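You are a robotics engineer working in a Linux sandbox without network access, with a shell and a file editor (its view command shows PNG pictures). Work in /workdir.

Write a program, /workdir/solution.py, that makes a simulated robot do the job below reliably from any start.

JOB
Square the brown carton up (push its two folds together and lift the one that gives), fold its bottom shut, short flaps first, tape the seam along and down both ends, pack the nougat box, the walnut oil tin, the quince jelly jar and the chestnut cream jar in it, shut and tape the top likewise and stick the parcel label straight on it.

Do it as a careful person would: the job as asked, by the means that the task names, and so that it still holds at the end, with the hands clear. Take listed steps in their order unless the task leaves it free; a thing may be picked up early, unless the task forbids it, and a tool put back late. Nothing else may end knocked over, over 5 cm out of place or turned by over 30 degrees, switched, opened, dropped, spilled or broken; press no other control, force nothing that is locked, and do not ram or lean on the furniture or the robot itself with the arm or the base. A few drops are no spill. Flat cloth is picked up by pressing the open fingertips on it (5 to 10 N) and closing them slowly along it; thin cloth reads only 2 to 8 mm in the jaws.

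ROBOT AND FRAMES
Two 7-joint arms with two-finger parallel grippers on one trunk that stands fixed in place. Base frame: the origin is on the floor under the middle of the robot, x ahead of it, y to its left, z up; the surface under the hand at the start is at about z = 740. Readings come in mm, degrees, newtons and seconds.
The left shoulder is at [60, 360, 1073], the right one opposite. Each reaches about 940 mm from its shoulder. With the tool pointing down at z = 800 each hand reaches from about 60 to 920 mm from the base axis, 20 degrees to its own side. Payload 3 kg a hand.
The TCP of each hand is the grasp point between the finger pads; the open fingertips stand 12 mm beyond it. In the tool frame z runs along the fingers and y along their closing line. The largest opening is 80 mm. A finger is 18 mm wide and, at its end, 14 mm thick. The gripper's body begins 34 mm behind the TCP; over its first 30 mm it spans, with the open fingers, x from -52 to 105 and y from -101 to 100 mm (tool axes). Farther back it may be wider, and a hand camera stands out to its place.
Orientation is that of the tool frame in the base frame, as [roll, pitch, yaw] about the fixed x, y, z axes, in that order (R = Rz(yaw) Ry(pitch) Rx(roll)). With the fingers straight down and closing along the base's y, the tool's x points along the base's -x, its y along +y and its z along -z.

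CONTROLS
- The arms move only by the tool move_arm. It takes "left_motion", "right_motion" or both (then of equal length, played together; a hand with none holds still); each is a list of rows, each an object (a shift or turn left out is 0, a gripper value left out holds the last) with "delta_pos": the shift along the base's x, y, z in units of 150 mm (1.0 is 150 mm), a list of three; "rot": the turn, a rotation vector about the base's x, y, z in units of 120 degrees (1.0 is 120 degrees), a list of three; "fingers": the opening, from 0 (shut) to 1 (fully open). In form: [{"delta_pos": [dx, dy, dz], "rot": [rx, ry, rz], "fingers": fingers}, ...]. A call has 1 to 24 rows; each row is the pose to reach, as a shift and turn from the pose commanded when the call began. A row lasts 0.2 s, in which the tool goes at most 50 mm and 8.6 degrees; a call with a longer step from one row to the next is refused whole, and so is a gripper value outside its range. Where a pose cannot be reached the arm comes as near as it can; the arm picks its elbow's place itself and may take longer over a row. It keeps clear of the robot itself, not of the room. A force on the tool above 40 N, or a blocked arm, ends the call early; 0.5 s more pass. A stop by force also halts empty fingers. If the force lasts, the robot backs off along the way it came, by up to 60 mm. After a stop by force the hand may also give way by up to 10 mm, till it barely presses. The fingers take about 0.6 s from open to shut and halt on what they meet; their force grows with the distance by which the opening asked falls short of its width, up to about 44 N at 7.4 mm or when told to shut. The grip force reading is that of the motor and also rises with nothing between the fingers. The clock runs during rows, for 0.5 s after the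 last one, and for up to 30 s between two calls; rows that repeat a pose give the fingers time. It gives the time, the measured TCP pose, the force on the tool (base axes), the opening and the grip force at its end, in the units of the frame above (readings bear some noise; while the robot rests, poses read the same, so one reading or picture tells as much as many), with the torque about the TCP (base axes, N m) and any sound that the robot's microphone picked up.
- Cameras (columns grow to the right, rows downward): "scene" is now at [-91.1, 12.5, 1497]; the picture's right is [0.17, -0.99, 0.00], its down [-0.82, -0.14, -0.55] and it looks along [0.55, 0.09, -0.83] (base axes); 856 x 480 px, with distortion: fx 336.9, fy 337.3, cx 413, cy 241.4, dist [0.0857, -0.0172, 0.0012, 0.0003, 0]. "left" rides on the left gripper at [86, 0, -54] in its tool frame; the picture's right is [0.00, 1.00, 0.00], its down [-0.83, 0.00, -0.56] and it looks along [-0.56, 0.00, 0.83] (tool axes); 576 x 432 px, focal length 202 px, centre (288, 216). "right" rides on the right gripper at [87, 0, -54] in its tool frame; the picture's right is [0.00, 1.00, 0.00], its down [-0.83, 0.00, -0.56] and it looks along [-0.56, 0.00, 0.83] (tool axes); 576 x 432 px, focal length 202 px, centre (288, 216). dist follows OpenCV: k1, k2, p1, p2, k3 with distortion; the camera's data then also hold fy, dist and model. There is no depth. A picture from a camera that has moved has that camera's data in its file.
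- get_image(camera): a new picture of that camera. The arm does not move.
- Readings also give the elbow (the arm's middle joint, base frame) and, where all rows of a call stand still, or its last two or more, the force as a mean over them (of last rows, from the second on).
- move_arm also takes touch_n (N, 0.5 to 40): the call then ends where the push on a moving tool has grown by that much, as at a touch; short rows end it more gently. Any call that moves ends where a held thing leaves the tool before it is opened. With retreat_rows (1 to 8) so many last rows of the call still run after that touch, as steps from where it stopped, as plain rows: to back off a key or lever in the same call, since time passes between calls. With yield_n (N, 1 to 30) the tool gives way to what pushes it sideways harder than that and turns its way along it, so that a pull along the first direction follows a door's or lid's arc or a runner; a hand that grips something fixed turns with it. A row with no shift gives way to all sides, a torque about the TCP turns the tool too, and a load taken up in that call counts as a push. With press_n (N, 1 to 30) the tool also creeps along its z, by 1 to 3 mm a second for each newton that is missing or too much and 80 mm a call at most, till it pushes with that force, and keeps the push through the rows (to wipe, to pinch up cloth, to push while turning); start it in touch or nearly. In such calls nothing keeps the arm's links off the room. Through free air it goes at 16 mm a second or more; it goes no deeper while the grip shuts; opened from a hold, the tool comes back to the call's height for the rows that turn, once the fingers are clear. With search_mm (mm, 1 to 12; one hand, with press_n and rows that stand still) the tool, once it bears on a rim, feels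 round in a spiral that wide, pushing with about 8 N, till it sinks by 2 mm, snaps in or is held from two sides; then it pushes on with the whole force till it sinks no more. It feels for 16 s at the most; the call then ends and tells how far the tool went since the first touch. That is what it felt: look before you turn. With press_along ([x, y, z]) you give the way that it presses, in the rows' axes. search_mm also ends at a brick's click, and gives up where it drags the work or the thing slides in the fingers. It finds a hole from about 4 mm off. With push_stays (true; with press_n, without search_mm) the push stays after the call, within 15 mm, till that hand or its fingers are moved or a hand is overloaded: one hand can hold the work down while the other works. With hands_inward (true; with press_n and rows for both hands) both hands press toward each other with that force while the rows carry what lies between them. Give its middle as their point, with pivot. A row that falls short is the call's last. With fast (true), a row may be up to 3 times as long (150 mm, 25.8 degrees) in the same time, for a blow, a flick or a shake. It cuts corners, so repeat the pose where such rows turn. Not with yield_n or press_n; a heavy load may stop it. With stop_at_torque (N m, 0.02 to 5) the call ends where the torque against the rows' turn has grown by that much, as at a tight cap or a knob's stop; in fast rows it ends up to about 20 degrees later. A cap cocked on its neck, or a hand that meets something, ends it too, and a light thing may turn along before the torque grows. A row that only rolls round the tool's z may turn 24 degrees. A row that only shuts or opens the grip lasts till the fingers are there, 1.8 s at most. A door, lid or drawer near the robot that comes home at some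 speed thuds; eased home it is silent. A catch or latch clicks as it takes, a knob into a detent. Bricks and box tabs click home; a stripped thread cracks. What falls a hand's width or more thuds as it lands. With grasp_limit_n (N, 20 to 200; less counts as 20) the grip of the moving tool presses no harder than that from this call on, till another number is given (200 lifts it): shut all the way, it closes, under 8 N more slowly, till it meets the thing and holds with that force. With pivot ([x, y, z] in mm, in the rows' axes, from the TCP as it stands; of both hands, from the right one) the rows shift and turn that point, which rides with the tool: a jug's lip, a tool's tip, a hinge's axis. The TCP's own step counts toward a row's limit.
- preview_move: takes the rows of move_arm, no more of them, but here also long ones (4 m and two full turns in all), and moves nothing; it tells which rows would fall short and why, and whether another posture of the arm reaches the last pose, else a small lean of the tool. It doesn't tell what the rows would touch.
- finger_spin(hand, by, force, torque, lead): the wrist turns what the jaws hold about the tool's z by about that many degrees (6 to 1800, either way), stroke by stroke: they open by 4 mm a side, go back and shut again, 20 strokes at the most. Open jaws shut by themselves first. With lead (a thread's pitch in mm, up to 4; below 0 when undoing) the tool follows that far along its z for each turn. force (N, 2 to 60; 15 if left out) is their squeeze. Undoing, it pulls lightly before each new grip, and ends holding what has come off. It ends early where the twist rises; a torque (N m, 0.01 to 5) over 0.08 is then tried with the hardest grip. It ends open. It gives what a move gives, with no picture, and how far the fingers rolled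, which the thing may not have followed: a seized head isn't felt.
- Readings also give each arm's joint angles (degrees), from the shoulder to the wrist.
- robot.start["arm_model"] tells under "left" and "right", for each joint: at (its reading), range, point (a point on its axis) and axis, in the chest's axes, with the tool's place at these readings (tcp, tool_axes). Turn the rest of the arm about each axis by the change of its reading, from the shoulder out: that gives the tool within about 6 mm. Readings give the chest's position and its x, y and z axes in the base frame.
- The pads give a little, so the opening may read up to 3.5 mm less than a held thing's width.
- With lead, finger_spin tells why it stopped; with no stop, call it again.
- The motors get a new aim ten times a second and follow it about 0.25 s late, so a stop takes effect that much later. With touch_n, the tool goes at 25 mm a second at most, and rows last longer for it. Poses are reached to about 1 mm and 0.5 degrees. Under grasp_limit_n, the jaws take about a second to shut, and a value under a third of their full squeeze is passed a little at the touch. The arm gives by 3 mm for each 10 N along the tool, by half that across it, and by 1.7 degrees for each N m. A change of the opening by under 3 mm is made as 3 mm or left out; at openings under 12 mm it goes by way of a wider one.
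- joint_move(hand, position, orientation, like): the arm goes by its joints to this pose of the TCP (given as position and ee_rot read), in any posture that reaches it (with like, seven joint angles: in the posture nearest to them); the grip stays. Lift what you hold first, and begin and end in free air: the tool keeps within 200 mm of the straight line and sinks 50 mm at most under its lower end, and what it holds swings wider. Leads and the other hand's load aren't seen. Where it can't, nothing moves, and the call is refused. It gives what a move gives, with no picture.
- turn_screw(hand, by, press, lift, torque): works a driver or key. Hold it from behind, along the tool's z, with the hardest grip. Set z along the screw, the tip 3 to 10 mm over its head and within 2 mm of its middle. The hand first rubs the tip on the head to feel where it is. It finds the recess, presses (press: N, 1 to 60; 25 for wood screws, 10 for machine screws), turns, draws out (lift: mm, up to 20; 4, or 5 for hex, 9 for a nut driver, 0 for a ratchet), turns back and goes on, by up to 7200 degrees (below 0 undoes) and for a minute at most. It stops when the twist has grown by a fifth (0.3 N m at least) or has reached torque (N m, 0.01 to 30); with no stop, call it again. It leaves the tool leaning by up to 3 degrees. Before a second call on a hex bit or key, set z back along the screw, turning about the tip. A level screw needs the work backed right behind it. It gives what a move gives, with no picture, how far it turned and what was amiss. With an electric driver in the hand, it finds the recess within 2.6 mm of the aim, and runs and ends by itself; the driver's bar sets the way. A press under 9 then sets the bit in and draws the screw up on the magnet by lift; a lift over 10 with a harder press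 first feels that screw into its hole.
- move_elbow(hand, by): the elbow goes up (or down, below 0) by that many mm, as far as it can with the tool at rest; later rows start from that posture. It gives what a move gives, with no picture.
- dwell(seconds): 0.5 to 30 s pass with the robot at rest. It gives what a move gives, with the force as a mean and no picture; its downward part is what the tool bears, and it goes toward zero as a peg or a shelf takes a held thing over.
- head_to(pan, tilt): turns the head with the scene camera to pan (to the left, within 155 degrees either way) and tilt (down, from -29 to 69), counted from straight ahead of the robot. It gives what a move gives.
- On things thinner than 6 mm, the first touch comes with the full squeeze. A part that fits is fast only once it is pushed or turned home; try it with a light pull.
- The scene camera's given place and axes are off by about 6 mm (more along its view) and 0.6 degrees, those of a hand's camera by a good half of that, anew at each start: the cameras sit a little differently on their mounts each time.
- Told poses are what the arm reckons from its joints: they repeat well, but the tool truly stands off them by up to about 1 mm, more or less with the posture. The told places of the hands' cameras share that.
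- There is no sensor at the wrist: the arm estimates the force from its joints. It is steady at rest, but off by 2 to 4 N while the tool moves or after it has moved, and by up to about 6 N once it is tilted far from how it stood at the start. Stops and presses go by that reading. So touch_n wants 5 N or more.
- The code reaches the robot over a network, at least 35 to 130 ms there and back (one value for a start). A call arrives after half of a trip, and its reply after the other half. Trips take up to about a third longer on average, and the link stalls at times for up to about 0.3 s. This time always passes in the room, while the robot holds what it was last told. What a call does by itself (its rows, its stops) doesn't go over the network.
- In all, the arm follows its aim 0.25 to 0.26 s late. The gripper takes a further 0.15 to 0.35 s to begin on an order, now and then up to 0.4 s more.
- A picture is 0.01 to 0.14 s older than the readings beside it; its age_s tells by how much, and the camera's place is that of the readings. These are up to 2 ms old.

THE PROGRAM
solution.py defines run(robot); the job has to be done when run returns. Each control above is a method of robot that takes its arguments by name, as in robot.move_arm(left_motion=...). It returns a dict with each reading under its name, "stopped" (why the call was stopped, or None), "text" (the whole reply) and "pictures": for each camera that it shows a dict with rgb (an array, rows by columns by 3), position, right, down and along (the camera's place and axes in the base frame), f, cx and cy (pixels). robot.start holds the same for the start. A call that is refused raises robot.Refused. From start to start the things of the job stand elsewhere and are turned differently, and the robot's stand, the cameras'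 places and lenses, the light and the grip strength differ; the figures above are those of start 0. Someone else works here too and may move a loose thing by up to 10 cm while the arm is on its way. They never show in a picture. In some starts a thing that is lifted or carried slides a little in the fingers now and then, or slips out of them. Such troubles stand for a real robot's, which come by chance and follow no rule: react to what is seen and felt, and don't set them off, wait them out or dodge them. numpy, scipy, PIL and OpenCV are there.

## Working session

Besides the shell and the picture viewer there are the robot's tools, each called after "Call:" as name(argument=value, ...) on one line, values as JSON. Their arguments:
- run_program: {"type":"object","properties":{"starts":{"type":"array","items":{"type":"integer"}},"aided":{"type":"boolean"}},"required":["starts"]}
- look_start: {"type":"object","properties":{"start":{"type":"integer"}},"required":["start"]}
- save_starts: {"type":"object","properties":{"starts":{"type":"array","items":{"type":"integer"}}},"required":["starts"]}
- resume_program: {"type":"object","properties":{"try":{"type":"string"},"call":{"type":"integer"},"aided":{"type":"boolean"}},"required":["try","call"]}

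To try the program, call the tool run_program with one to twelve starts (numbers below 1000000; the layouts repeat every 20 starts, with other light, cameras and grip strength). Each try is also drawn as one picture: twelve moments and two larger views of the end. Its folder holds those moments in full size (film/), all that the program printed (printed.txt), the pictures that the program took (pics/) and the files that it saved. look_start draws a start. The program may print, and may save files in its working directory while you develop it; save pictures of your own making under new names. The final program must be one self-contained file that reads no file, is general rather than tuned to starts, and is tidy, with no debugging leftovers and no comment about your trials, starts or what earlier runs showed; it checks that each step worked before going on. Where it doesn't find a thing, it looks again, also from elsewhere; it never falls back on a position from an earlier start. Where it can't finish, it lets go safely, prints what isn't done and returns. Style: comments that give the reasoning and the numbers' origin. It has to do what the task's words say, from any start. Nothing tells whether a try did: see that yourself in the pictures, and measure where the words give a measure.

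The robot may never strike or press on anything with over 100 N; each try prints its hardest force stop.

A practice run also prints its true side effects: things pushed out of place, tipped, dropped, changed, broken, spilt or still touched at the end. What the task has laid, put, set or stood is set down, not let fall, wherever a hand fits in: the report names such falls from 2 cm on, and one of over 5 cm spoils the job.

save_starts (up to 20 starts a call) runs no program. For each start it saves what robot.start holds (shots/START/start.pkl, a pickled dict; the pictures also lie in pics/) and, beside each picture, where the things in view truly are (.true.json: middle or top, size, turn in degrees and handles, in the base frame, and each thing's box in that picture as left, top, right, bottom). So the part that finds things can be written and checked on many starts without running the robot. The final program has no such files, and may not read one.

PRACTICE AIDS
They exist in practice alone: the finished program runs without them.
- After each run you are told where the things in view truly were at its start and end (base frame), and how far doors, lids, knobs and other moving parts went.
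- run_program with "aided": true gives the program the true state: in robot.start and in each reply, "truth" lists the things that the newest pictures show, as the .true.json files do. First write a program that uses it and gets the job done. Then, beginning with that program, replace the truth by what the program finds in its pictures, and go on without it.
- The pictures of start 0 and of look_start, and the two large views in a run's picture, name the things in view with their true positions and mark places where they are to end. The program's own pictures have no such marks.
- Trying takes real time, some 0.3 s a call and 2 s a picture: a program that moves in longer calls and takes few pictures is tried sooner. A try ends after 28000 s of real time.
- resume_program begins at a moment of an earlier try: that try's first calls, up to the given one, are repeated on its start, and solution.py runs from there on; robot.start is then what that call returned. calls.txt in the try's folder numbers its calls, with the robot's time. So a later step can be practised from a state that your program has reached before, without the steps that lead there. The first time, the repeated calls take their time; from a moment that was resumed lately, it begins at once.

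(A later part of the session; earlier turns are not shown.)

View /workdir/v/a.png

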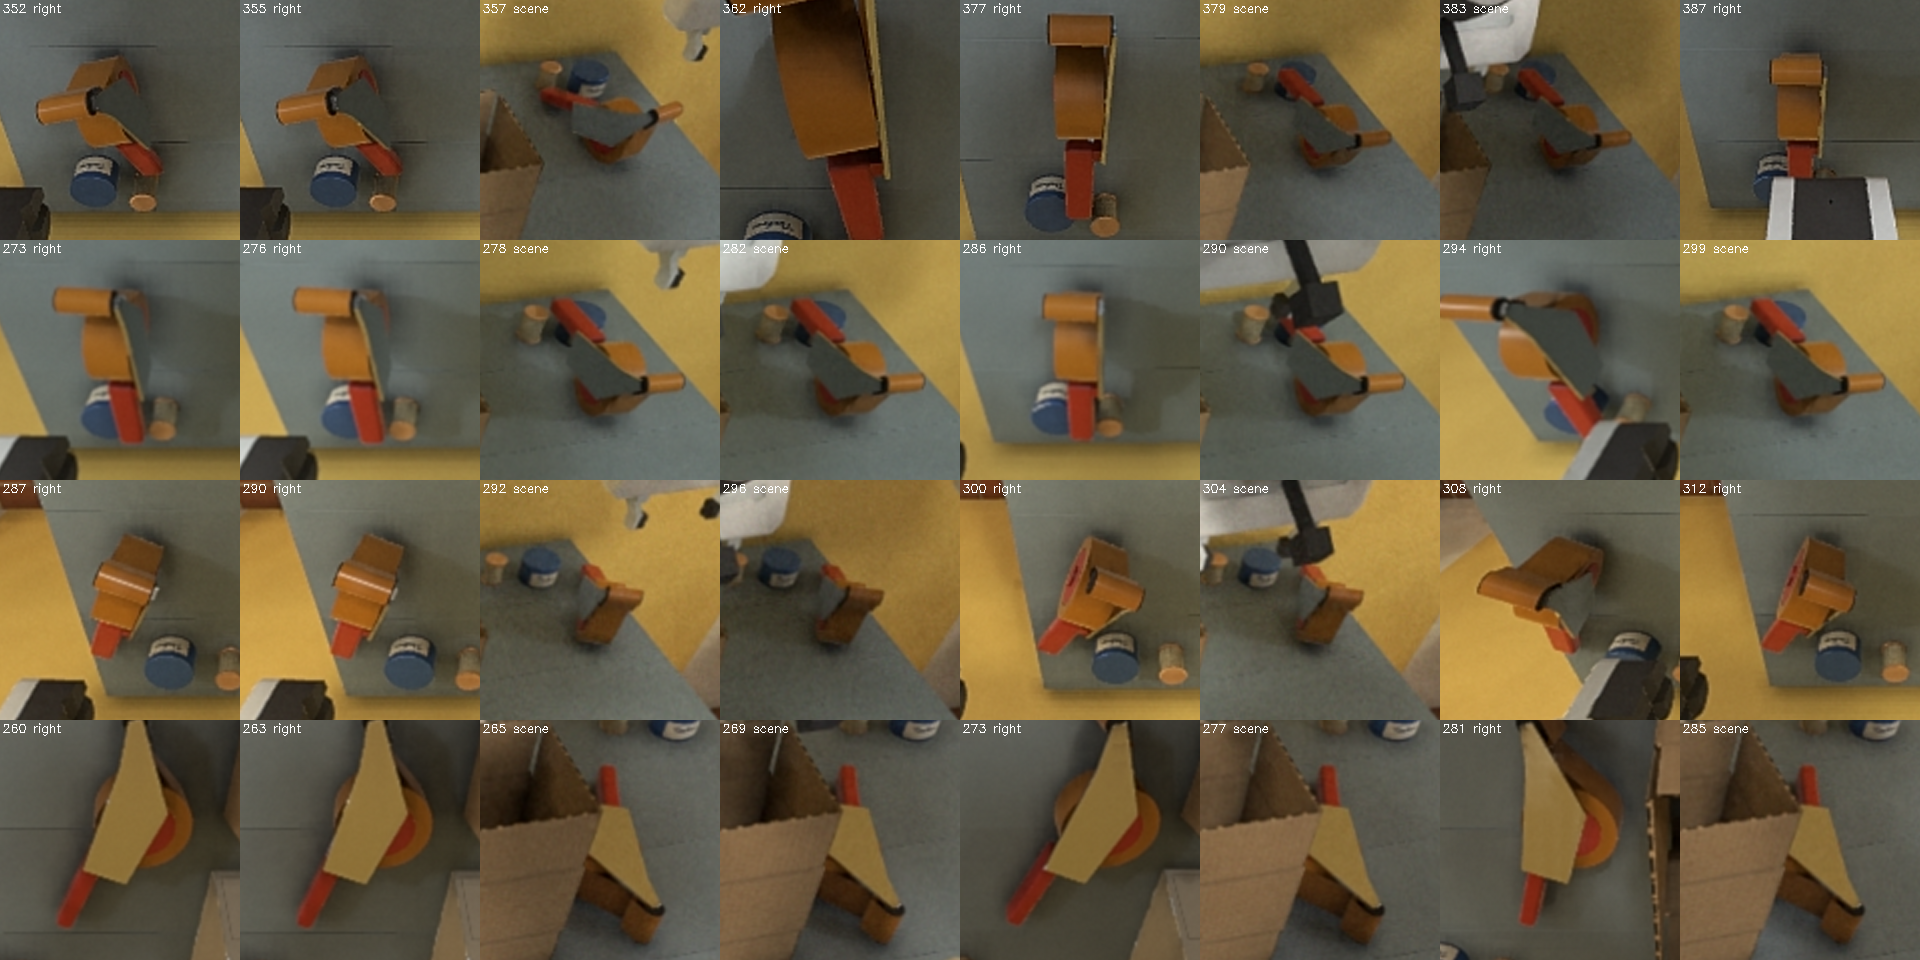

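```bash
cd /workdir; for s in 83 85 75; do echo == $s; grep -v "plan \|spot \|check \|  best\|  carton" runs/109_start$s/log.txt | awk '/^DROP/{p=1} p' | cut -c1-190 | uniq | head -70 | grep -v "took\|RECOVERED in 3[0-9] " ; done
```

```text
== 83
DROP (8, 18, array([ 597., -657.,  929.])) -> [646.0, -643.0, 769.0] -172.0 0 #190
  #231 STOP stopped in row 6 (right hand): the held thing left the tool; the commanded pose is now the measured one
TROUBLE gun stopped in row 6 (right hand): the held thing left the tool; the commanded pose is now the measured one
DROP False -> [552.0, -698.0, 769.0] -167.0 0 #235
DROP (11, 18, array([ 618., -624.,  968.])) -> [671.0, -871.0, 767.0] -160.0 176 #281
  slide [-121.2   70.     0. ]
TROUBLE gun the tape gun is not as it seemed
  slide [-70.  121.2   0. ]
  feel #319 [-0. -0.  1.] [-4.  3. 11.] 9.0 [ 640. -877.  805.]
    gun hanging #337 [343.0, -826.0, 919.0] -164.0 75 [764.0, 1075.0] [ 380.9 -797.  1061.8] [-2. -0. -4.] 21.8
    gun laid #339 [488.0, -786.0, 791.0] -165.0 10 [735.0, 846.0] [ 630.1 -730.2  820.1] [-1.  0.  0.] 21.8
    gun down #344 [494.0, -785.0, 769.0] -165.0 0 [740.0, 798.0] [ 638.9 -727.9 1130. ] [0. 2. 0.] 59.9
RECOVERED in 67 0
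DROP (10, 18, array([ 606., -637.,  955.])) -> [705.0, -709.0, 789.0] -180.0 90 #363
  slide [-121.2  -70.     0. ]
  feel #393 [ 0.  0. -0.] [-6.  4. 14.] 16.5 [ 663. -711.  851.]
  MOVED #394 red tape gun [705.0, -710.0, 789.0] [664.0, -734.0, 789.0]
  #394 STOP stopped in row 8 (right hand): the force on the tool passed its limit at 40 N (the readings are from after the stop); the commanded pose is now the me
TROUBLE gun stopped in row 8 (right hand): the force on the tool passed its limit at 40 N (the readings are from after the stop); the commanded pose is now the measured one
  #395 STOP stopped in row 1 (right hand): the force on the tool passed its limit at 40 N (the readings are from after the stop); the commanded pose is now the me
    gun tipped #408 [663.0, -701.0, 795.0] 166.0 49 [689.0, 900.0] [ 639.2 -670.3  826.1] [-1. -1.  1.] 54.0
RECOVERED in 72 0
DROP (6, 18, array([ 584., -679.,  903.])) -> [576.0, -663.0, 769.0] -160.0 0 #450
DROP (6, 18, array([ 584., -680.,  903.])) -> [598.0, -666.0, 769.0] -167.0 0 #497
DROP (6, 18, array([ 584., -679.,  903.])) -> [596.0, -666.0, 769.0] -165.0 0 #544
DROP (13, 18, array([ 631., -602.,  994.])) -> [720.0, -621.0, 789.0] 172.0 90 #590
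  slide [121.2 -70.    0. ]
  feel #648 [-1. -0.  3.] [0. 0. 3.] None [300. 474. 796.]
    gun tipped #684 [715.0, -655.0, 799.0] 159.0 48 [694.0, 903.0] [ 693.7 -625.1  826.1] [-2. -1. -4.] 54.0
  #687 STOP stopped in row 3 (left hand): the arm was blocked (arm near the other arm); the commanded pose is now the measured one
TROUBLE gun stopped in row 3 (left hand): the arm was blocked (arm near the other arm); the commanded pose is now the measured one
  #690 STOP stopped in row 2 (right hand): the arm was blocked (upper arm on something outside); the commanded pose is now the measured one
RECOVERED in 127 0
== 85
DROP (9, 18, array([ 542., -744.,  942.])) -> [646.0, -771.0, 789.0] -175.0 90 #225
  slide [-140.    0.    0.]
  feel #254 [-1. -0.  0.] [-5.  2. 14.] 15.0 [ 603. -775.  853.]
  slide [-140.    0.    0.]
  #273 STOP stopped in row 1 (right hand): the force on the tool passed its limit at 40 N (the readings are from after the stop); the commanded pose is now the me
TROUBLE gun stopped in row 1 (right hand): the force on the tool passed its limit at 40 N (the readings are from after the stop); the commanded pose is now the measured one
  #274 STOP stopped in row 1 (right hand): the force on the tool passed its limit at 40 N (the readings are from after the stop); the commanded pose is now the me
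  slide [-140.    0.    0.]
  feel #320 [-1. -0.  2.] [-3.  2. 12.] 15.0 [ 616. -770.  853.]
  slide [-140.    0.    0.]
  feel #344 [-0.  1.  2.] [-5.  1. 14.] 16.5 [ 627. -775.  851.]
  MOVED #346 twine spool [842.0, -780.0, 765.0] [863.0, -780.0, 765.0]
  slide [-70.  121.2   0. ]
  feel #366 [-1.  1.  1.] [-6.  2. 12.] 15.0 [ 648. -777.  853.]
  MOVED #367 red tape gun [690.0, -776.0, 789.0] [622.0, -656.0, 789.0]
  slide [-121.2  -70.     0. ]
  feel #390 [-1.  0.  2.] [-6.  2. 16.] 16.5 [ 579. -659.  851.]
  MOVED #391 red tape gun [621.0, -655.0, 789.0] [538.0, -704.0, 789.0]
  #391 STOP stopped in row 14 (right hand): the force on the tool passed its limit at 40 N (the readings are from after the stop); the commanded pose is now the m
TROUBLE gun stopped in row 14 (right hand): the force on the tool passed its limit at 40 N (the readings are from after the stop); the commanded pose is now the measured one
  #405 STOP stopped in row 12 (right hand): the arm was blocked (forearm on something outside); the commanded pose is now the measured one
TROUBLE gun stopped in row 12 (right hand): the arm was blocked (forearm on something outside); the commanded pose is now the measured one
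  slide [ -70.  -121.2    0. ]
  feel #426 [ 2. -5.  2.] [ -6. -10.  14.] 10.5 [ 511. -582.  804.]
  MOVED #427 red tape gun [549.0, -585.0, 769.0] [480.0, -702.0, 769.0]
RECOVERED in 228 0
DROP (8, 18, array([ 533., -756.,  929.])) -> [563.0, -727.0, 769.0] -175.0 0 #468
DROP (7, 18, array([ 524., -767.,  916.])) -> [552.0, -754.0, 769.0] -171.0 0 #514
DROP (8, 18, array([ 534., -756.,  929.])) -> [562.0, -745.0, 769.0] -175.0 0 #560
DROP (15, 18, array([ 598., -678., 1020.])) -> [579.0, -697.0, 767.0] 153.0 176 #606
    gun hanging #631 [242.0, -929.0, 922.0] -164.0 72 [767.0, 1077.0] [ 290.9 -897.  1061.8] [ 2.  1. -0.] 21.8
    gun laid #633 [399.0, -885.0, 795.0] -165.0 10 [738.0, 852.0] [ 540.1 -830.2  820.1] [ 1.  1. -0.] 22.0
    gun down #638 [406.0, -884.0, 769.0] -165.0 0 [740.0, 798.0] [ 548.9 -827.9 1130. ] [0. 0. 1.] 60.1
== 75
DROP False -> [528.0, -649.0, 769.0] -168.0 0 #259
  #299 STOP stopped in row 9 (right hand): the held thing left the tool; the commanded pose is now the measured one
TROUBLE gun stopped in row 9 (right hand): the held thing left the tool; the commanded pose is now the measured one
DROP False -> [613.0, -487.0, 769.0] -147.0 0 #303
  #343 STOP stopped in row 9 (right hand): the held thing left the tool; the commanded pose is now the measured one
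TROUBLE gun stopped in row 9 (right hand): the held thing left the tool; the commanded pose is now the measured one
DROP False -> [625.0, -495.0, 769.0] -155.0 0 #347
  #388 heard: thud
DROP (15, 18, array([ 635., -499., 1020.])) -> [658.0, -574.0, 767.0] 179.0 176 #393
    gun hanging #417 [306.0, -753.0, 931.0] -165.0 66 [779.0, 1083.0] [ 370.9 -717.  1061.8] [ 2.  2. -4.] 22.0
    gun laid #419 [480.0, -706.0, 793.0] -165.0 12 [733.0, 852.0] [ 620.1 -650.2  820.1] [1. 2. 2.] 22.0
    gun down #424 [487.0, -703.0, 769.0] -165.0 0 [740.0, 798.0] [ 628.9 -647.9 1130. ] [1. 1. 0.] 60.1
DROP (10, 18, array([ 598., -555.,  955.])) -> [698.0, -627.0, 789.0] 177.0 90 #443
    gun tipped #461 [700.0, -590.0, 800.0] 163.0 48 [696.0, 904.0] [ 673.9 -561.3  826.1] [-1. -1. -4.] 54.0
RECOVERED in 46 0
DROP (12, 18, array([ 615., -532.,  981.])) -> [662.0, -596.0, 789.0] 153.0 90 #504
    gun tipped #522 [642.0, -633.0, 796.0] 167.0 132 [693.0, 899.0] [ 625.9 -651.3  826.1] [ 1.  1. -3.] 54.1
    gun hanging #540 [316.0, -751.0, 926.0] -164.0 72 [771.0, 1082.0] [ 370.9 -717.  1061.8] [ 2.  1. -4.] 22.0
    gun laid #542 [478.0, -706.0, 795.0] -165.0 13 [732.0, 858.0] [ 620.1 -650.2  820.1] [-2.  1.  1.] 22.0
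    gun down #547 [484.0, -702.0, 769.0] -165.0 0 [740.0, 798.0] [ 628.9 -647.9 1130. ] [-0.  0.  1.] 60.1
RECOVERED in 47 0
DROP (10, 18, array([ 597., -554.,  955.])) -> [653.0, -609.0, 789.0] 173.0 90 #566
    gun tipped #584 [657.0, -572.0, 799.0] 159.0 48 [695.0, 903.0] [ 633.1 -541.8  826.1] [-0.  2. -4.] 54.0
TROUBLE gun the tape gun is not where it seemed to be
RECOVERED in 152 0
```

```bash
cd /workdir; sed -n 150,470p src/a_motion.py
```

```text
    """The hand's shape in tool axes: fingers, body, the block at its back, the camera and its stalk."""
    parts = [((0, side * (opening / 2 + 7), -11), (18, 14, 46)) for side in (-1, 1)]
    parts += [((0, 0, -70), (40, 202, 72)), ((-36, 0, -63), (32, 60, 36)), ((88, 0, -63), (34, 44, 26)),
              ((45, 0, -75), (50, 20, 20))]
    return np.vstack([Block(centre, size).points(spacing) for centre, size in parts])


def tip(R, opening=0, towards=-Z):
    """The spot at the fingers' end (18 by 14 mm each) that sticks out most in a direction."""
    d = R.T @ towards
    return vec(9, 14 + opening / 2, 0) * np.sign(d) * (np.abs(d) > 0.05) + Z * 12


# ------------------------------------------------------------------------------------------------------ motion

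class Arm:
    """Kinematics of one arm, for many postures at once."""

    # Balls along the links, as (joint whose point starts the link, joint that ends it, radius); 7 is the TCP.
    LINKS = ((0, 2, 70), (3, 4, 62), (4, 6, 55), (6, 7, 45))

    def __init__(self, start, hand, things):
        model, chest = start['arm_model'][hand], vec(*start['chest position'])
        self.at, self.limits = np.radians(model['at']), np.radians(model['range'])
        self.points, self.tcp = np.array(model['point']) + chest, np.array(model['tcp']) + chest
        self.axes = np.array([unit(axis) for axis in model['axis']])
        self.tool, self.things = np.array(model['tool_axes']).T, things
        self.crosses = [np.cross(np.eye(3), axis) for axis in self.axes]
        self.refused = []                                   # postures from which the robot would not go on

    def forward(self, q):
        """Joint points followed by the TCP, joint axes and tool rotation for each posture."""
        R, t = np.tile(np.eye(3), (len(q), 1, 1)), np.zeros((len(q), 3))
        points, axes = [], []
        for point, axis, K, angle in zip(self.points, self.axes, self.crosses, (q - self.at).T[..., None, None]):
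            points.append(R @ point + t)
            axes.append(R @ axis)
            R = R @ (np.eye(3) + np.sin(angle) * K + (1 - np.cos(angle)) * (K @ K))
            t = points[-1] - R @ point
        return np.stack(points + [R @ self.tcp + t], 1), np.stack(axes, 1), R @ self.tool

    @staticmethod
    def jacobian(points, axes):
        """Each joint's effect on the tool, with 300 mm counted as one radian."""
        return np.concatenate([np.cross(axes, points[:, 7:] - points[:, :7]) / 300, axes], 2)

    def solve(self, q, pose, rounds):
        """Least joint motion to a pose, which is how the arm itself follows rows. Gives the miss in mm too."""
        for _ in range(rounds + 1):
            points, axes, tool = self.forward(q)
            twist = Rotation.from_matrix(pose[1] @ tool.transpose(0, 2, 1)).as_rotvec()
            error = np.c_[(pose[0] - points[:, 7]) / 300, twist]
            J = self.jacobian(points, axes)
            step = (J @ np.linalg.solve(J.transpose(0, 2, 1) @ J + 1e-4 * np.eye(6), error[..., None]))[..., 0]
            step *= np.minimum(1, 0.4 / (np.abs(step).max(1, keepdims=True) + 1e-9))
            q = np.clip(q + step, *self.limits.T)
        return q, 300 * np.linalg.norm(error, axis=1)

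    def balls(self, q):
        """Centres and radii of balls that cover the links and the hand's body."""
        points, _, tool = self.forward(q)
        centres = [points[:, a] + s * (points[:, b] - points[:, a]) * (0.65 if b == 7 else 1)
                   for a, b, _ in self.LINKS for s in (0, 0.25, 0.5, 0.75, 1)]
        centres += [points[:, 7] + tool @ vec(0, y, -65) for y in (-70, -35, 35, 70)]
        return np.stack(centres, 1), np.r_[np.repeat([r for _, _, r in self.LINKS], 5), [34] * 4]

    def obstacle(self, q):
        """The arm in these postures, as the other arm's obstacle."""
        centres, radii = self.balls(q)
        return [(balls, radii) for balls in centres]

    def ease(self, q, other):
        """How comfortable postures are: in degrees from the nearest joint limit, and in room (3 mm count as one)."""
        margin = np.degrees(np.minimum(q - self.limits[:, 0], self.limits[:, 1] - q))
        lean, roll, elbow = np.degrees(q[:, 1:4].T)         # the elbow stays on top; at 27 degrees it is stretched
        margin[:, 1:4] = np.minimum(margin[:, 1:4] + (0, 0, 3), np.c_[lean + 80, 115 - np.abs(roll), (elbow - 33) / 2])
        margin = np.column_stack([margin] + [np.degrees(np.abs(q - bad).max(1)) - 8 for bad in self.refused])
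        agility = np.linalg.svd(self.jacobian(*self.forward(q)[:2]), compute_uv=False)[:, -1]      # 0 where singular
        centres, radii = self.balls(q)
        base = self.points[0]
        column = np.linalg.norm(centres[:, 8:] - np.minimum(base, base + Z * (centres[:, 8:, 2:] - base[2])), axis=2)
        room = [(column - radii[8:] - 75).min(1),                       # the arm's own base
                (centres[:, :9, 2] - radii[:9]).min(1) - 900,           # elbow and forearm stay high
                (centres[:, 9:16, 2] - radii[9:16]).min(1) - TABLE - 20]
        room += [(thing.distance(centres[:, :14]) - radii[:14]).min(1) for thing in self.things.values()]
        if other is not None:                               # hand against hand is settled by each step's design
            gaps = np.linalg.norm(centres[:, :, None] - other[0], axis=3) - radii[:, None] - other[1]
            room += [gaps[:, :16].min((1, 2)), gaps[:, :, :16].min((1, 2))]
        return np.minimum(margin.min(1), 120 * agility - 4), np.min(room, 0) / 3

    def follow(self, q, rows, others):
        """The least ease (in joints, in room) of each start posture along the rows, and the postures on the way."""
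        joints, room, trail = np.full(len(q), np.inf), np.full(len(q), np.inf), []
        for pose, other in zip(rows, others):
            before = q
            q, miss = self.solve(q, pose, 2)
            jump = np.degrees(np.abs(q - before).max(1))    # large near a singular posture
            margin, gap = self.ease(q, other)
            joints, room = np.minimum.reduce([joints, margin, 40 - 20 * miss, 55 - jump]), np.minimum(room, gap)
            trail.append(q)
        return joints, room, np.stack(trail, 1)

    def postures(self, pose, now):
        """Many different postures that reach a pose."""
        seeds = np.random.default_rng(0).uniform(*self.limits.T, (200, 7))
        seeds[:, :3] *= (0.6, 0.7, 0.7)                     # the arm stays turned to the front, elbow on top
        q, miss = self.solve(np.vstack([now, seeds]), pose, 25)
        q = q[(miss < 0.5) & (np.abs(q[:, 2]) < 1.9)]
        return q[np.unique(np.round(q / 0.2), axis=0, return_index=True)[1]]

    def within(self, pose, reach=740):
        """The pose, drawn in so that the wrist (207 mm behind the TCP) is no farther than that from the shoulder."""
        out = pose[0] - 207 * pose[1][:, 2] - self.points[0]
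        excess = np.linalg.norm(out[:2]) - np.sqrt(reach ** 2 - out[2] ** 2)
        return shifted(pose, -unit(level(out, 0)) * max(0, excess))

    def hover(self, pose):
        """The pose at travelling height over a pose."""
        return self.within(at_height(pose, max(CLEAR, pose[0][2])))


class Rig:
    """Both arms, moved by absolute poses."""

    def __init__(self, robot):
        self.robot, self.reply = robot, robot.start
        self.things = {}                                    # name: Block, for all that stands on the table
        self.arms = {hand: Arm(robot.start, hand, self.things) for hand in HANDS}
        self.aim = {hand: self.pose(hand) for hand in HANDS}          # rows count from the commanded pose

    def pose(self, hand):
        angles = self.reply[hand + '_ee_rot']
        return vec(*self.reply[hand + '_position']), Rotation.from_euler('xyz', angles, degrees=True).as_matrix()

    def force(self, hand):
        return vec(*self.reply[hand + '_ft_force'])

    def width(self, hand):
        return self.reply[hand + '_gripper_width']

    def squeeze(self, hand):
        return self.reply[hand + '_grasp_force']

    def joints(self, hand):
        return np.radians([self.reply[hand + '_joint angles']])

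    def call(self, control, **arguments):
        """Calls a control that moves; gives the reason why it ended early, if it did."""
        try:
            self.reply = getattr(self.robot, control)(**arguments)
        except self.robot.Refused as why:
            note('  refused', str(why)[:150])
            raise Cramped(str(why)) from why
        lines = self.reply['text'].split('\n')
        return self.reply['stopped'] or next((line for line in lines if 'out of reach' in line), None)

    def move(self, step=45, swing=8, wary=False, **ways):
        """Moves one or both hands through poses (left=, right=: a pose or a list) at step mm per 0.2 s.

        A wary move ends at a touch of 15 N, which is well above the force reading's error.
        """
        rows = subdivide(self.aim, {hand: way if isinstance(way, list) else [way] for hand, way in ways.items()},
                         step, swing)
        for first in range(0, len(next(iter(rows.values()))), 24):
            stop = self.call('move_arm', **({'touch_n': 15} if wary else {}), **{hand + '_motion': [
                {'delta_pos': list((p - self.aim[hand][0]) / 150),
                 'rot': list(Rotation.from_matrix(R @ self.aim[hand][1].T).as_rotvec(degrees=True) / 120)}
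                for p, R in poses[first:first + 24]] for hand, poses in rows.items()})
            for hand, poses in rows.items():
                self.aim[hand] = self.pose(hand) if stop else poses[first:first + 24][-1]
                if stop and f'{hand} hand out of reach' in stop:
                    self.arms[hand].refused.append(self.joints(hand))
            if stop:
                raise Trouble(stop)

    def slide(self, hand, by, step=45):
        self.move(step, **{hand: shifted(self.aim[hand], by)})

    def grip(self, hand, opening, newtons=200):
        self.call('move_arm', grasp_limit_n=newtons, **{hand + '_motion': [{'fingers': opening / 80}]})
        return self.width(hand)

    def feel(self, hand, direction, newtons, farthest, stride=1.5):
        """Creeps on until the push has grown by so much; gives the way gone, or None if nothing was met.

        The force reading is only steady at rest, so the hand stops after each stride.
        """
        self.slide(hand, direction * stride)
        rest = self.force(hand)
        for gone in np.arange(2 * stride, farthest + 0.1, stride):
            self.slide(hand, direction * stride)
            if (rest - self.force(hand)) @ direction >= newtons:
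                return gone
        return None

    def room(self, way, shape, but=None, also=()):
        """The least distance between a shape (points in tool axes) on a way and the things on the table."""
        points = np.vstack([shape @ R.T + p for p, R in subdivide({0: way[0]}, {0: way}, 20, 10)[0]])
        blocks = [thing for name, thing in self.things.items() if name != but] + list(also)
        return min((block.distance(points).min() for block in blocks), default=np.inf)

    def rise(self, *hands):
        """Up to the travelling height: straight up at first, then away from joint limits and the other arm."""
        def ease(way):
            joints, _, trail = arm.follow(self.joints(hand), way, [None] * len(way))
            return min(6, joints[0], 6 + arm.ease(trail[:, -1], self.standing_by(hand, 1)[0])[1][0])

        for hand in hands:
            arm, low = self.arms[hand], self.aim[hand]
            if low[0][2] < CLEAR - 5:
                free, R = arm.within(at_height(low, max(low[0][2], 940)), 790), low[1]
                turns = [R, frame(-Z, R[:, 0] + 1e-3 * X)] + [turn(Z, angle) @ R for angle in (25, -25, 60, -60)]
                ends = [arm.hover((low[0] + aside, end))
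                        for aside in (0, X * 100, Y * 200 * np.sign(arm.points[0, 1])) for end in turns]
                self.move(**{hand: max((subdivide(self.aim, {hand: [free, end]}, 45, 8)[hand] for end in ends), key=ease)})

    def plan(self, hand, rows, others, loaded=False):
        """Ways to begin these rows, best first, as (ease, rows that lead there or None, postures on the way)."""
        arm, now = self.arms[hand], self.joints(hand)
        q = arm.postures(rows[0], now)
        leads = [None] * len(q)
        up = arm.hover(self.aim[hand])
        middle = between(up, rows[0], 0.5)
        for via in (middle, (middle[0], turn(Z, 180) @ middle[1])):       # the wrist may turn either way round
            lead = subdivide(self.aim, {hand: [up, via, rows[0]]}, 60, 12)[hand]
            joints, room, trail = arm.follow(now, lead, [others[0]] * len(lead))
            if min(joints[0], room[0]) > 0:
                q, leads = np.vstack([q, trail[:, -1]]), leads + [[via, rows[0]]]
        if not len(q):
            return []
        joints, room, trail = arm.follow(q, rows, others)
        ease = np.minimum(joints, room)
        awkward = np.abs(q[:, 2]) + np.abs(q[:, 4]) / 2      # the elbow or wrist is turned out to the side
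        by_rows = np.array([lead is not None for lead in leads])          # gentler on a load than a joint move
        score = (np.minimum(joints, 20) + np.minimum(room, 12) - 4 * awkward - np.abs(q - now).sum(1) / 2
                 + by_rows * (12 if loaded else 1))
        return [(ease[k], leads[k], trail[k]) for k in np.argsort(-score) if ease[k] > 0]

    def rows_for(self, ways):
        """The ways from the travelling height on, cut into rows for planning."""
        ways = {hand: [self.arms[hand].hover(way[0])] + way for hand, way in ways.items()}
        return subdivide({hand: way[0] for hand, way in ways.items()}, ways, 60, 12)

    def standing_by(self, hand, count):
        """The other arm as it stands, as an obstacle for so many rows."""
        partner = HANDS[hand == 'left']
        return self.arms[partner].obstacle(self.joints(partner)) * count

    def choices(self, rows, loaded=False):
        """Each hand's plans for its rows, best first. Of two, the right arm chooses one that suits the left too."""
        hand = max(rows)
        plans = self.plan(hand, rows[hand], self.standing_by(hand, len(rows[hand])), loaded)
        if len(rows) == 1 or not plans:
            return {hand: plans}
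        pairs = []
        for plan in plans[:8]:
            left = self.plan('left', rows['left'], self.arms['right'].obstacle(plan[2]))
            pairs.append((min(plan[0], left[0][0] if left else 0), [plan], left))
            if pairs[-1][0] > 5:
                break
        _, right, left = max(pairs, key=lambda pair: pair[0])
        return {'right': right + plans, 'left': left}

    def ease(self, **ways):
        """How well the hands can follow these ways; 0 if they can't."""
        return min(plans[0][0] if plans else 0 for plans in self.choices(self.rows_for(ways)).values())

    def prepare(self, fingers=None, loaded=False, but=None, **ways):
        """Brings the hands over the start of their ways, in postures from which the whole ways can be followed.

        They must keep clear of all things but the one named.
        """
        self.rise(*ways)
        rows = self.rows_for(ways)
        choices = self.choices(rows, loaded)
        for hand, plans in choices.items():
            note('  plan', hand, *[(round(e), lead is not None, np.degrees(t[0]).round()) for e, lead, t in plans[:1]])
            if not plans:
                raise Cramped(f'the {hand} arm has no posture for this step')
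            if self.room(rows[hand], hand_points(self.width(hand) if fingers is None else fingers), but) < 0:
                raise Cramped(f'something is in the way of the {hand} hand')
        for hand, plans in choices.items():
            self.bring(hand, rows[hand][0], plans, loaded)
            if fingers is not None and abs(self.width(hand) - fingers) > 1:
                self.grip(hand, fingers)

    def bring(self, hand, pose, plans, loaded):
        """Takes a hand to a pose by the first of these plans that the robot accepts."""
        for _, lead, trail in plans[:4] + [plan for plan in plans if plan[1]]:
            if lead:
                return self.move(step=25 if loaded else 45, **{hand: lead})
            if self.swing_to(hand, pose, trail[0]):
                return None
        arm = self.arms[hand]                               # from the posture of rest the joints find their way
        self.swing_to(hand, PARKED[hand], arm.solve(arm.at[None], PARKED[hand], 25)[0][0])
        if not any(self.swing_to(hand, pose, trail[0]) for _, _, trail in plans[:6]):
            raise Trouble(f'the {hand} arm finds no way to this step')

    def swing_to(self, hand, pose, q):
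        """By the joints to a posture; False if the robot knows no way there."""
        angles = Rotation.from_matrix(pose[1]).as_euler('xyz', degrees=True)
        try:
            stop = self.call('joint_move', hand=hand, position=list(pose[0]), orientation=list(angles),
                             like=list(np.degrees(q)))
        except Cramped:
            return False
        self.aim[hand] = self.pose(hand) if stop else pose
        if stop:
            raise Trouble(stop)
        return True

    def park(self, *hands):
        """Out of the way of the other arm and of the head's view."""
        self.rise(*hands)
        for hand in hands:
            if np.linalg.norm(self.aim[hand][0] - PARKED[hand][0]) > 5:
                self.prepare(**{hand: [PARKED[hand]]})


PARKED = {'left': (vec(390, 560, CLEAR), leaning(-X)), 'right': (vec(390, -620, CLEAR), leaning(-X))}
```

```bash
cd /workdir; awk '/gun tipped #684/{p=1} p' runs/109_start83/log.txt | grep -v "spot " | head -24 | cut -c1-200; sed -n '684,694p' runs/109_start83/calls.txt | cut -c1-220; echo; awk '/#391 STOP/{p=1} p' runs/109_start85/log.txt | head -24 | cut -c1-200;  sed -n '391,408p' runs/109_start85/calls.txt | cut -c1-220; sed -n 1,100p src/d_job.py
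```

```text
    gun tipped #684 [715.0, -655.0, 799.0] 159.0 48 [694.0, 903.0] [ 693.7 -625.1  826.1] [-2. -1. -4.] 54.0
  #687 STOP stopped in row 3 (left hand): the arm was blocked (arm near the other arm); the commanded pose is now the measured one
TROUBLE gun stopped in row 3 (left hand): the arm was blocked (arm near the other arm); the commanded pose is now the measured one
  #690 STOP stopped in row 2 (right hand): the arm was blocked (upper arm on something outside); the commanded pose is now the measured one
  plan left (34, False, array([-31., -31.,   0., 140.,   0.,  71., -31.]))
  plan right (34, False, array([-32., -25.,  -5., 135.,  -2.,  69., -36.]))
  best 2 15
  plan right (15, True, array([ -20.,   26.,   -1.,   74.,    1.,   80., -177.]))
  took tape gun 21.8 29.3 [-1.  1.  0.]
RECOVERED in 127 0
684 1390.7 s move_arm
685 1392.6 s move_arm
686 1395.5 s move_arm
687 1396.8 s move_arm
688 1397.5 s move_arm
689 1398.5 s move_arm
690 1399.6 s move_arm
691 1403.4 s joint_move
692 1406.1 s move_arm
693 1409.4 s joint_move
694 1410.5 s dwell

  #391 STOP stopped in row 14 (right hand): the force on the tool passed its limit at 40 N (the readings are from after the stop); the commanded pose is now the m
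TROUBLE gun stopped in row 14 (right hand): the force on the tool passed its limit at 40 N (the readings are from after the stop); the commanded pose is now the measured one
  plan right (34, True, array([-39., -25.,   1., 135.,   0.,  69., -39.]))
  spot tape gun [ 439.1 -993.5   -6. ] 0.27 0.31 ERR [ -98.9 -289.5] -6.0 0
  spot tape gun [ 551.  -729.6 -146.7] 0.3 0.16 ERR [ 13.  -25.6] 33.3 1
  spot tape gun [ 532.6 -705.3 -179.7] 0.44 0.59 ERR [-5.4 -1.3] 0.3 2
  spot tape gun [274.3 385.8  41.1] 0.33 0.32 ERR [-263.7 1089.8] 41.1 3
  best 1 13
  plan right (13, False, array([ -85.,   47.,   84.,   80.,  -50.,  120., -188.]))
  #405 STOP stopped in row 12 (right hand): the arm was blocked (forearm on something outside); the commanded pose is now the measured one
TROUBLE gun stopped in row 12 (right hand): the arm was blocked (forearm on something outside); the commanded pose is now the measured one
  plan right (34, False, array([-42., -25.,   4., 135.,   2.,  69., -40.]))
  spot tape gun [ 549.5 -584.1  162.3] 0.43 0.69 ERR [-0.5  0.9] 0.3 0
  spot tape gun [ 491.3 -550.1  -42.8] 0.35 0.2 ERR [-58.7  34.9] -24.8 1
  spot tape gun [196.4  78.7 146.4] 0.25 0.17 ERR [-353.6  663.7] -15.6 2
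  spot tape gun [272.2 383.9  40.9] 0.33 0.27 ERR [-277.8  968.9] 58.9 3
  best 0 0
  best 0 0
  best 2 29
  slide [ -70.  -121.2    0. ]
  plan right (29, True, array([-31., -10.,   5., 121.,   1.,  69., -72.]))
  spot tape gun [ 550.  -584.4  162.1] 0.75 0.91 ERR [-0.   0.6] 0.1 0
  spot tape gun [ 548.8 -592.5 -180.9] 0.47 0.32 ERR [-1.2 -7.5] 17.1 1
  spot tape gun [ 539.2 -582.8  170.2] 0.48 0.32 ERR [-10.8   2.2] 8.2 2
391 695.6 s move_arm
392 696.8 s move_arm
393 698.1 s move_arm
394 700.1 s move_arm
395 702.4 s move_arm
396 703.4 s dwell
397 703.4 s get_image
398 704.5 s dwell
399 704.5 s get_image
400 714.0 s joint_move
401 715.8 s move_arm
402 717.5 s move_arm
403 721.6 s move_arm
404 723.5 s move_arm
405 726.3 s move_arm
406 727.4 s move_arm
407 728.8 s move_arm
408 731.0 s move_arm

# --------------------------------------------------------------------------------------------------------- job

# Grips on the tape gun, as the hand's pose in the gun's axes. All take the handle's front end, near the weight.
GUN_GRIPS = [(vec(-35, -17, 32), R) for R in (frame(-Z, -X), frame(-Z, X), turn(Y, -25) @ frame(-Z, X))]
WORK_GRIP = GUN_GRIPS[-1]
ROLLER = vec(141.5, -49.5, 29)                              # the middle of its roller, whose radius is 12
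TAB = 46                                                    # the leaflet shows the tape half way down the end walls

# How each good is packed: its place (along u, v and up), the camera's side there, the hand's lean from that side,
# and how far from the middle and how deep the fingers take it. The hand (202 by 157 mm) only fits
# into the carton, or over its rim, in these ways. The short flaps make the floor 4 mm higher at the ends.
Packing = namedtuple('Packing', 'slot camera lean offset depth')
PACKING = {
    NOUGAT: Packing(vec(0, -30, 5), Y, 12, 22, 14),
    TIN: Packing(vec(0, 46.5, 5), Y, 15, 0, 32),
    QUINCE: Packing(vec(-55, 0, 9), X, 0, 0, 12),
    CHESTNUT: Packing(vec(55, 0, 9), -X, 0, 0, 12),
}
# Opening and force. The thin box gives by 3 mm under the gentlest grip; the upturned gun has to swing in the fingers.
SQUEEZE = {(NOUGAT, 0): (41, 20), (GUN, 1): (0, 22)}
TABLE_TOP = Block((0, 0, TABLE / 2), (4000, 4000, TABLE))
CIRCLE = np.vstack([drum(0, 0, 140, [0]), drum(0, 0, 210, [120])])  # the room in which the carton and the fingers turn
FOOTING = drum(0, 0, 105, [0])                              # this much of it has to be table
STILL = np.zeros(3), np.eye(3)
EDGE = (-9, 0, 12)                                          # the fingertips' edge away from the camera


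def swings(a, b):
    """Ways from one pose to another with the wrist turning either way round."""
    middle = between(a, b, 0.5)
    return [[a, middle, b], [a, (middle[0], turn(Z, 180) @ middle[1]), b]]


def on_gun(stand, grip):
    """The hand's pose for a grip on the gun that lies at a stand (foot, yaw)."""
    return compose((stand[0], turn(Z, stand[1])), grip)


def roll_of(gun):
    """The middle of the gun's tape roll."""
    return gun.centre + gun.axes @ vec(37, 10, 0)


def load_points(block, grip):
    """The hand and what it holds, in tool axes."""
    return np.vstack([hand_points(30), (block.points(30) - grip[0]) @ grip[1]])


class Job:
    def __init__(self, robot):
        self.rig = Rig(robot)
        self.eyes, self.things = Eyes(self.rig), self.rig.things
        self.carton = self.station = self.gun_home = self.gun_stand = self.pick = None
        self.expected, self.attempt = [], 0
        self.gun_tries = iter(range(45))                    # for the whole job, so that a gun that is gone ends it

    # ------------------------------------------------------------------------------------------ ways of working

    def achieve(self, what, done, action, tries=3):
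        """Acts on the carton and looks at it until it is as it should be."""
        for self.attempt in range(tries):
            if done(self.carton):
                return
            self.expected = []                              # the action says how it may leave the carton
            note('ACT', what, action.__name__, '#%d' % self.rig.robot.n)
            try:
                action(self.carton)
            except Trouble as trouble:
                print(f'While trying to {what}: {trouble}')
                note('TROUBLE', what, trouble)
                self.expected *= not isinstance(trouble, Cramped)
                self.back_off()
            self.carton = self.eyes.carton(*self.expected, self.carton)
            if GUN in self.eyes.lost or not self.gun_at(self.gun_stand, 50):
                with suppress(Trouble):
                    self.move_gun([self.gun_stand])
                self.carton = self.eyes.carton(self.carton)
            tr(self.rig)
        if not done(self.carton):
            raise Trouble(f'could not {what}')

    def back_off(self):
        """Lets go and draws the hands back along their fingers, then up and aside."""
        rig = self.rig
        for hand in HANDS:
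            if rig.aim[hand][0][2] < CLEAR - 5:
                with suppress(Trouble):
                    rig.grip(hand, min(80, rig.width(hand) + 12))
                    rig.slide(hand, -40 * rig.aim[hand][1][:, 2], step=10)
        for way_out, hand in product((rig.rise, rig.park, rig.park), HANDS):      # one may wait for the other
            with suppress(Trouble):
                way_out(hand)

    def best(self, options, enough=10, least=0):
        """The first option (hand, ..., its way or both hands' ways) that is followed with ease, else the easiest."""
        eases = []
        for option in options:
            ways = option[-1] if isinstance(option[-1], dict) else {option[0]: option[-1]}
            eases.append((self.rig.ease(**ways), option))
```

```bash
cd /workdir; sed -n 1,150p src/a_motion.py; cat dev/flaptest.py | head -20; sed -n 1,60p dev/aid.py
```

```text
"""Makes up a carton, packs it, tapes it shut and labels it.

The flat carton is dragged to a free place, squared up and stood on its top flaps. Its bottom, now uppermost, is
folded and taped; it is turned over, packed, folded and taped again, and labelled. After each action the cameras
look at the carton anew, and the next action is chosen from what they see, so a failed one is simply repeated.
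Lengths are in mm and angles in degrees, in the robot's base frame unless said otherwise.
"""
from collections import namedtuple
from contextlib import contextmanager, suppress
from itertools import chain, islice, product

import cv2
import numpy as np
from scipy.spatial.transform import Rotation

X, Y, Z = np.eye(3)
HANDS = ('left', 'right')
TABLE = 740.0                    # height of the table top
CLEAR = 1130.0                   # a hand travels at this height: over the open carton (995) and the leaflet (1005)


class Trouble(Exception):
    """A step did not go as planned."""


class Cramped(Trouble):
    """A step was not begun, for want of room or reach."""


# ---------------------------------------------------------------------------------------------------- geometry
# A pose is a pair (position in mm, rotation matrix) in the base frame.

def vec(*values):
    return np.array(values, float)


def unit(v):
    return np.asarray(v, float) / np.linalg.norm(v)


def turn(axis, degrees):
    return Rotation.from_rotvec(unit(axis) * np.radians(degrees)).as_matrix()


def sind(degrees):
    return np.sin(np.radians(degrees))


def cosd(degrees):
    return np.cos(np.radians(degrees))


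def frame(z, x):
    """The rotation with this z axis whose x axis is as near to x as can be."""
    z = unit(z)
    x = unit(x - z * (x @ z))
    return np.column_stack([x, np.cross(z, x), z])


def leaning(camera, towards=X, degrees=0):
    """Fingers down with the camera on the given side, then the wrist tipped towards a direction."""
    return turn(np.cross(Z, towards), degrees) @ frame(-Z, camera)


def place(point, R, spot=(0, 0, 12)):
    """The pose that puts a spot of the hand (tool axes; by default the fingertips' end) on a point."""
    return point - R @ vec(*spot), R


def compose(outer, inner):
    return outer[0] + outer[1] @ inner[0], outer[1] @ inner[1]


def inverse(pose):
    return -pose[1].T @ pose[0], pose[1].T


def shifted(pose, by):
    return pose[0] + by, pose[1]


def at_height(pose, z):
    return vec(*pose[0][:2], z), pose[1]


def between(a, b, share):
    twist = Rotation.from_matrix(b[1] @ a[1].T).as_rotvec()
    return a[0] + share * (b[0] - a[0]), Rotation.from_rotvec(share * twist).as_matrix() @ a[1]


def subdivide(starts, ways, step, swing):
    """Cuts the hands' ways (equally long lists of poses) into rows of at most step mm and swing degrees."""
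    rows, last = {hand: [] for hand in ways}, dict(starts)
    for poses in zip(*ways.values()):
        count = 1
        for hand, pose in zip(ways, poses):
            angle = np.degrees(Rotation.from_matrix(pose[1] @ last[hand][1].T).magnitude())
            count = max(count, np.linalg.norm(pose[0] - last[hand][0]) / step, angle / swing)
        count = int(np.ceil(count))
        for hand, pose in zip(ways, poses):
            rows[hand] += [between(last[hand], pose, k / count) for k in range(1, count + 1)]
            last[hand] = pose
    return rows


def heading(degrees):
    return vec(cosd(degrees), sind(degrees), 0)


def bearing(v):
    return np.degrees(np.arctan2(v[1], v[0]))


def wrap(degrees, period=360):
    return (degrees + period / 2) % period - period / 2


def distance(a, b):
    return np.linalg.norm(a - b)


def level(point, z=TABLE):
    return vec(point[0], point[1], z)


class Block:
    """A box, given by its middle, its axes (columns) and its size along them."""

    def __init__(self, centre, size, axes=np.eye(3)):
        self.centre, self.axes, self.half = vec(*centre), axes, vec(*size) / 2
        self.foot, self.yaw, self.stance = None, 0, 0

    def put(self, foot, yaw, stance=0):
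        """This box, given in a thing's own axes, with that thing standing on the table."""
        block = Block(turn(Z, yaw) @ self.centre + level(foot), 2 * self.half, turn(Z, yaw) @ self.axes)
        block.foot, block.yaw, block.stance = level(foot), yaw, stance
        return block

    def distance(self, points):
        over = np.abs((points - self.centre) @ self.axes) - self.half
        return np.linalg.norm(np.maximum(over, 0), axis=-1) + np.minimum(over.max(-1), 0)

    def points(self, spacing=np.inf):
        """A grid of points that fills the box; by default its corners."""
        steps = [np.linspace(-h, h, int(2 * h / spacing) + 2) for h in self.half]
        return np.stack(np.meshgrid(*steps, indexing='ij'), -1).reshape(-1, 3) @ self.axes.T + self.centre


def hand_points(opening, spacing=12):
    """The hand's shape in tool axes: fingers, body, the block at its back, the camera and its stalk."""
exec(open('/workdir/dev/V.py').read())
from multiprocessing import Pool
cv2.setNumThreads(1)
C=pickle.load(open('/workdir/dev/flapcorpus.pkl','rb'))
def views(tri):
    out=[]
    for r,p in tri:
        v=View(r['name'],dict(r['pic'],rgb=np.array(Image.open(p).convert('RGB'))),r['told'],r['error'])
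        v.clear=np.unpackbits(r['clear'])[:v.clear.size].reshape(v.clear.shape).astype(np.float32); v.tones-=np.float32(r['tone']); v.n=r['n']; out.append(v)
    return out
A=np.arange(-90,91,6)
def fill(v,parts):
    f=np.zeros(v.clear.shape,np.uint8)
    for part in parts: cv2.fillConvexPoly(f,cv2.convexHull(np.int32(np.round(v.project(part)*8))),1,shift=3)
    return f>0
def one(case):
    r,tri,d=case; V=views(tri); c=Carton(**d)
    n,_=adjust(V,lambda n:{'card':c.but(foot=n,yaw=n[2],skew=n[3],flaps=n[4:]).parts()},[*c.foot[:2],c.yaw,c.skew,*c.flaps],[10,10,4,4]+[2]*4)
    c=c.but(foot=n,yaw=n[2],skew=n[3],flaps=n[4:])
    W={}

# ---- development aids
import re, pickle, time, traceback, warnings, base64
warnings.filterwarnings('ignore')
np.set_printoptions(precision=1,suppress=True,linewidth=200)
LOG=open('log.txt','w'); KNOWN={}; DATA=[]; RESUME=None; ROBOT=[None]
def note(*a):
    print(*a,file=LOG); LOG.flush()
def truth(rep):
    t=rep.get('truth') or []
    if isinstance(t,dict): t=t['things']
    return {x['name']:x for x in t}
def true_carton(like):
    """the true carton in the stance of like"""
    g=lambda n:vec(*KNOWN['brown carton'+n]['centre'])
    l,r,f,k=g(' left wall'),g(' right wall'),g(''),g(' back wall'); mid=(l+r+f+k)/4
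    u=heading(KNOWN['brown carton']['yaw']); u=u if u@like.u>0 else -u
    c=like.but(foot=mid,yaw=like.yaw+wrap(bearing(u)-like.yaw)); skew=KNOWN['brown carton left wall']['now']
    flaps=[]
    for side in SIDES:
        m,_,out,_,h=c.but(skew=skew).wall(side); p=m+c.axes[:,2]*(h+20)
        n=min((n for n in KNOWN if n.endswith(' flap')),key=lambda n:np.linalg.norm(vec(*KNOWN[n]['centre'])-p))
        flaps.append(KNOWN[n]['now'])
    return c.but(skew=skew,flaps=flaps)
def versus(eyes,name,got):
    try:
        if name=='carton':
            t=true_carton(got); return 'ERR',(got.foot-t.foot)[:2],round(got.yaw-t.yaw,1),round(got.skew-t.skew,1),got.flaps-t.flaps
        t=KNOWN[{'tape gun':'red tape gun'}.get(name,name)]; p=vec(*t['centre'][:2])
        if name==FEEDER: p=p-heading(t['yaw']+90)[:2]*12.4
        return 'ERR',got[:2]-p,0 if 'jar' in name else round(wrap(got[2]-t['yaw'],180),1)
    except KeyError: return ()
class Counted:
    def __init__(s,r,n=0): s.r=r; s.n=n; s.start=r.start; s.Refused=r.Refused; KNOWN.update(truth(r.start))
    def __getattr__(s,k):
        def f(**kw):
            assert s.n<CAP,"call cap"; out=getattr(s.r,k)(**kw); s.n+=1; s.last=out; T=truth(out)
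            for n,t in T.items():
                if n in KNOWN and 'carton' not in n and np.linalg.norm(vec(*t['centre'])-KNOWN[n]['centre'])>12 and abs(t['centre'][2]-KNOWN[n]['centre'][2])<2 and t['foot_top_z'][0]<742: note('  MOVED #%d'%s.n,n,KNOWN[n]['centre'],t['centre'])
            KNOWN.update(T)
            for l in out['text'].split('\n'):
                if l.startswith('heard') and not re.fullmatch(r'heard:( rip,?)+',l): note('  #%d'%s.n,l[:80])
            if out.get('stopped'): note('  #%d STOP'%s.n,out['stopped'][:150])
            return out
        return f
_view=Eyes.view
def _saving(self,name):
    v=_view(self,name); p=self.rig.robot.last['pictures'][name]
    DATA.append(dict(n=self.rig.robot.n,name=name,told=v.told,error=v.error.copy(),tone=self.table_tones[name],clear=np.packbits(v.clear>0.5),truth=pickle.dumps(KNOWN),pic={k:x for k,x in p.items() if k!='rgb'}))
    with open('views.pkl','ab') as f: pickle.dump(DATA[-1],f)
    return v
Eyes.view=_saving
def tr(rig,tag=''):
    f=KNOWN.get('brown carton'); fl=' / '.join(' '.join('%s%.0f'%(s[0],KNOWN.get('brown carton %s %s flap'%(s,end),{'now':0})['now']) for s in SIDES) for end in('bottom','top')) if f else ''
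    note('   ',tag,'#%d'%rig.robot.n,f and (KNOWN['brown carton left wall']['now'],f['centre'],f['yaw'],f['tilt']),fl,'L',rig.force('left').round(),'R',rig.force('right').round())

def gun_truth(rig,grip):
    g=KNOWN.get('red tape gun')
    if g:
        p,R=compose(rig.pose('right'),inverse(grip)); c,h=(R.T@(vec(*x)-p)-Z*29 for x in(g['centre'],g['handles'][0]))
```

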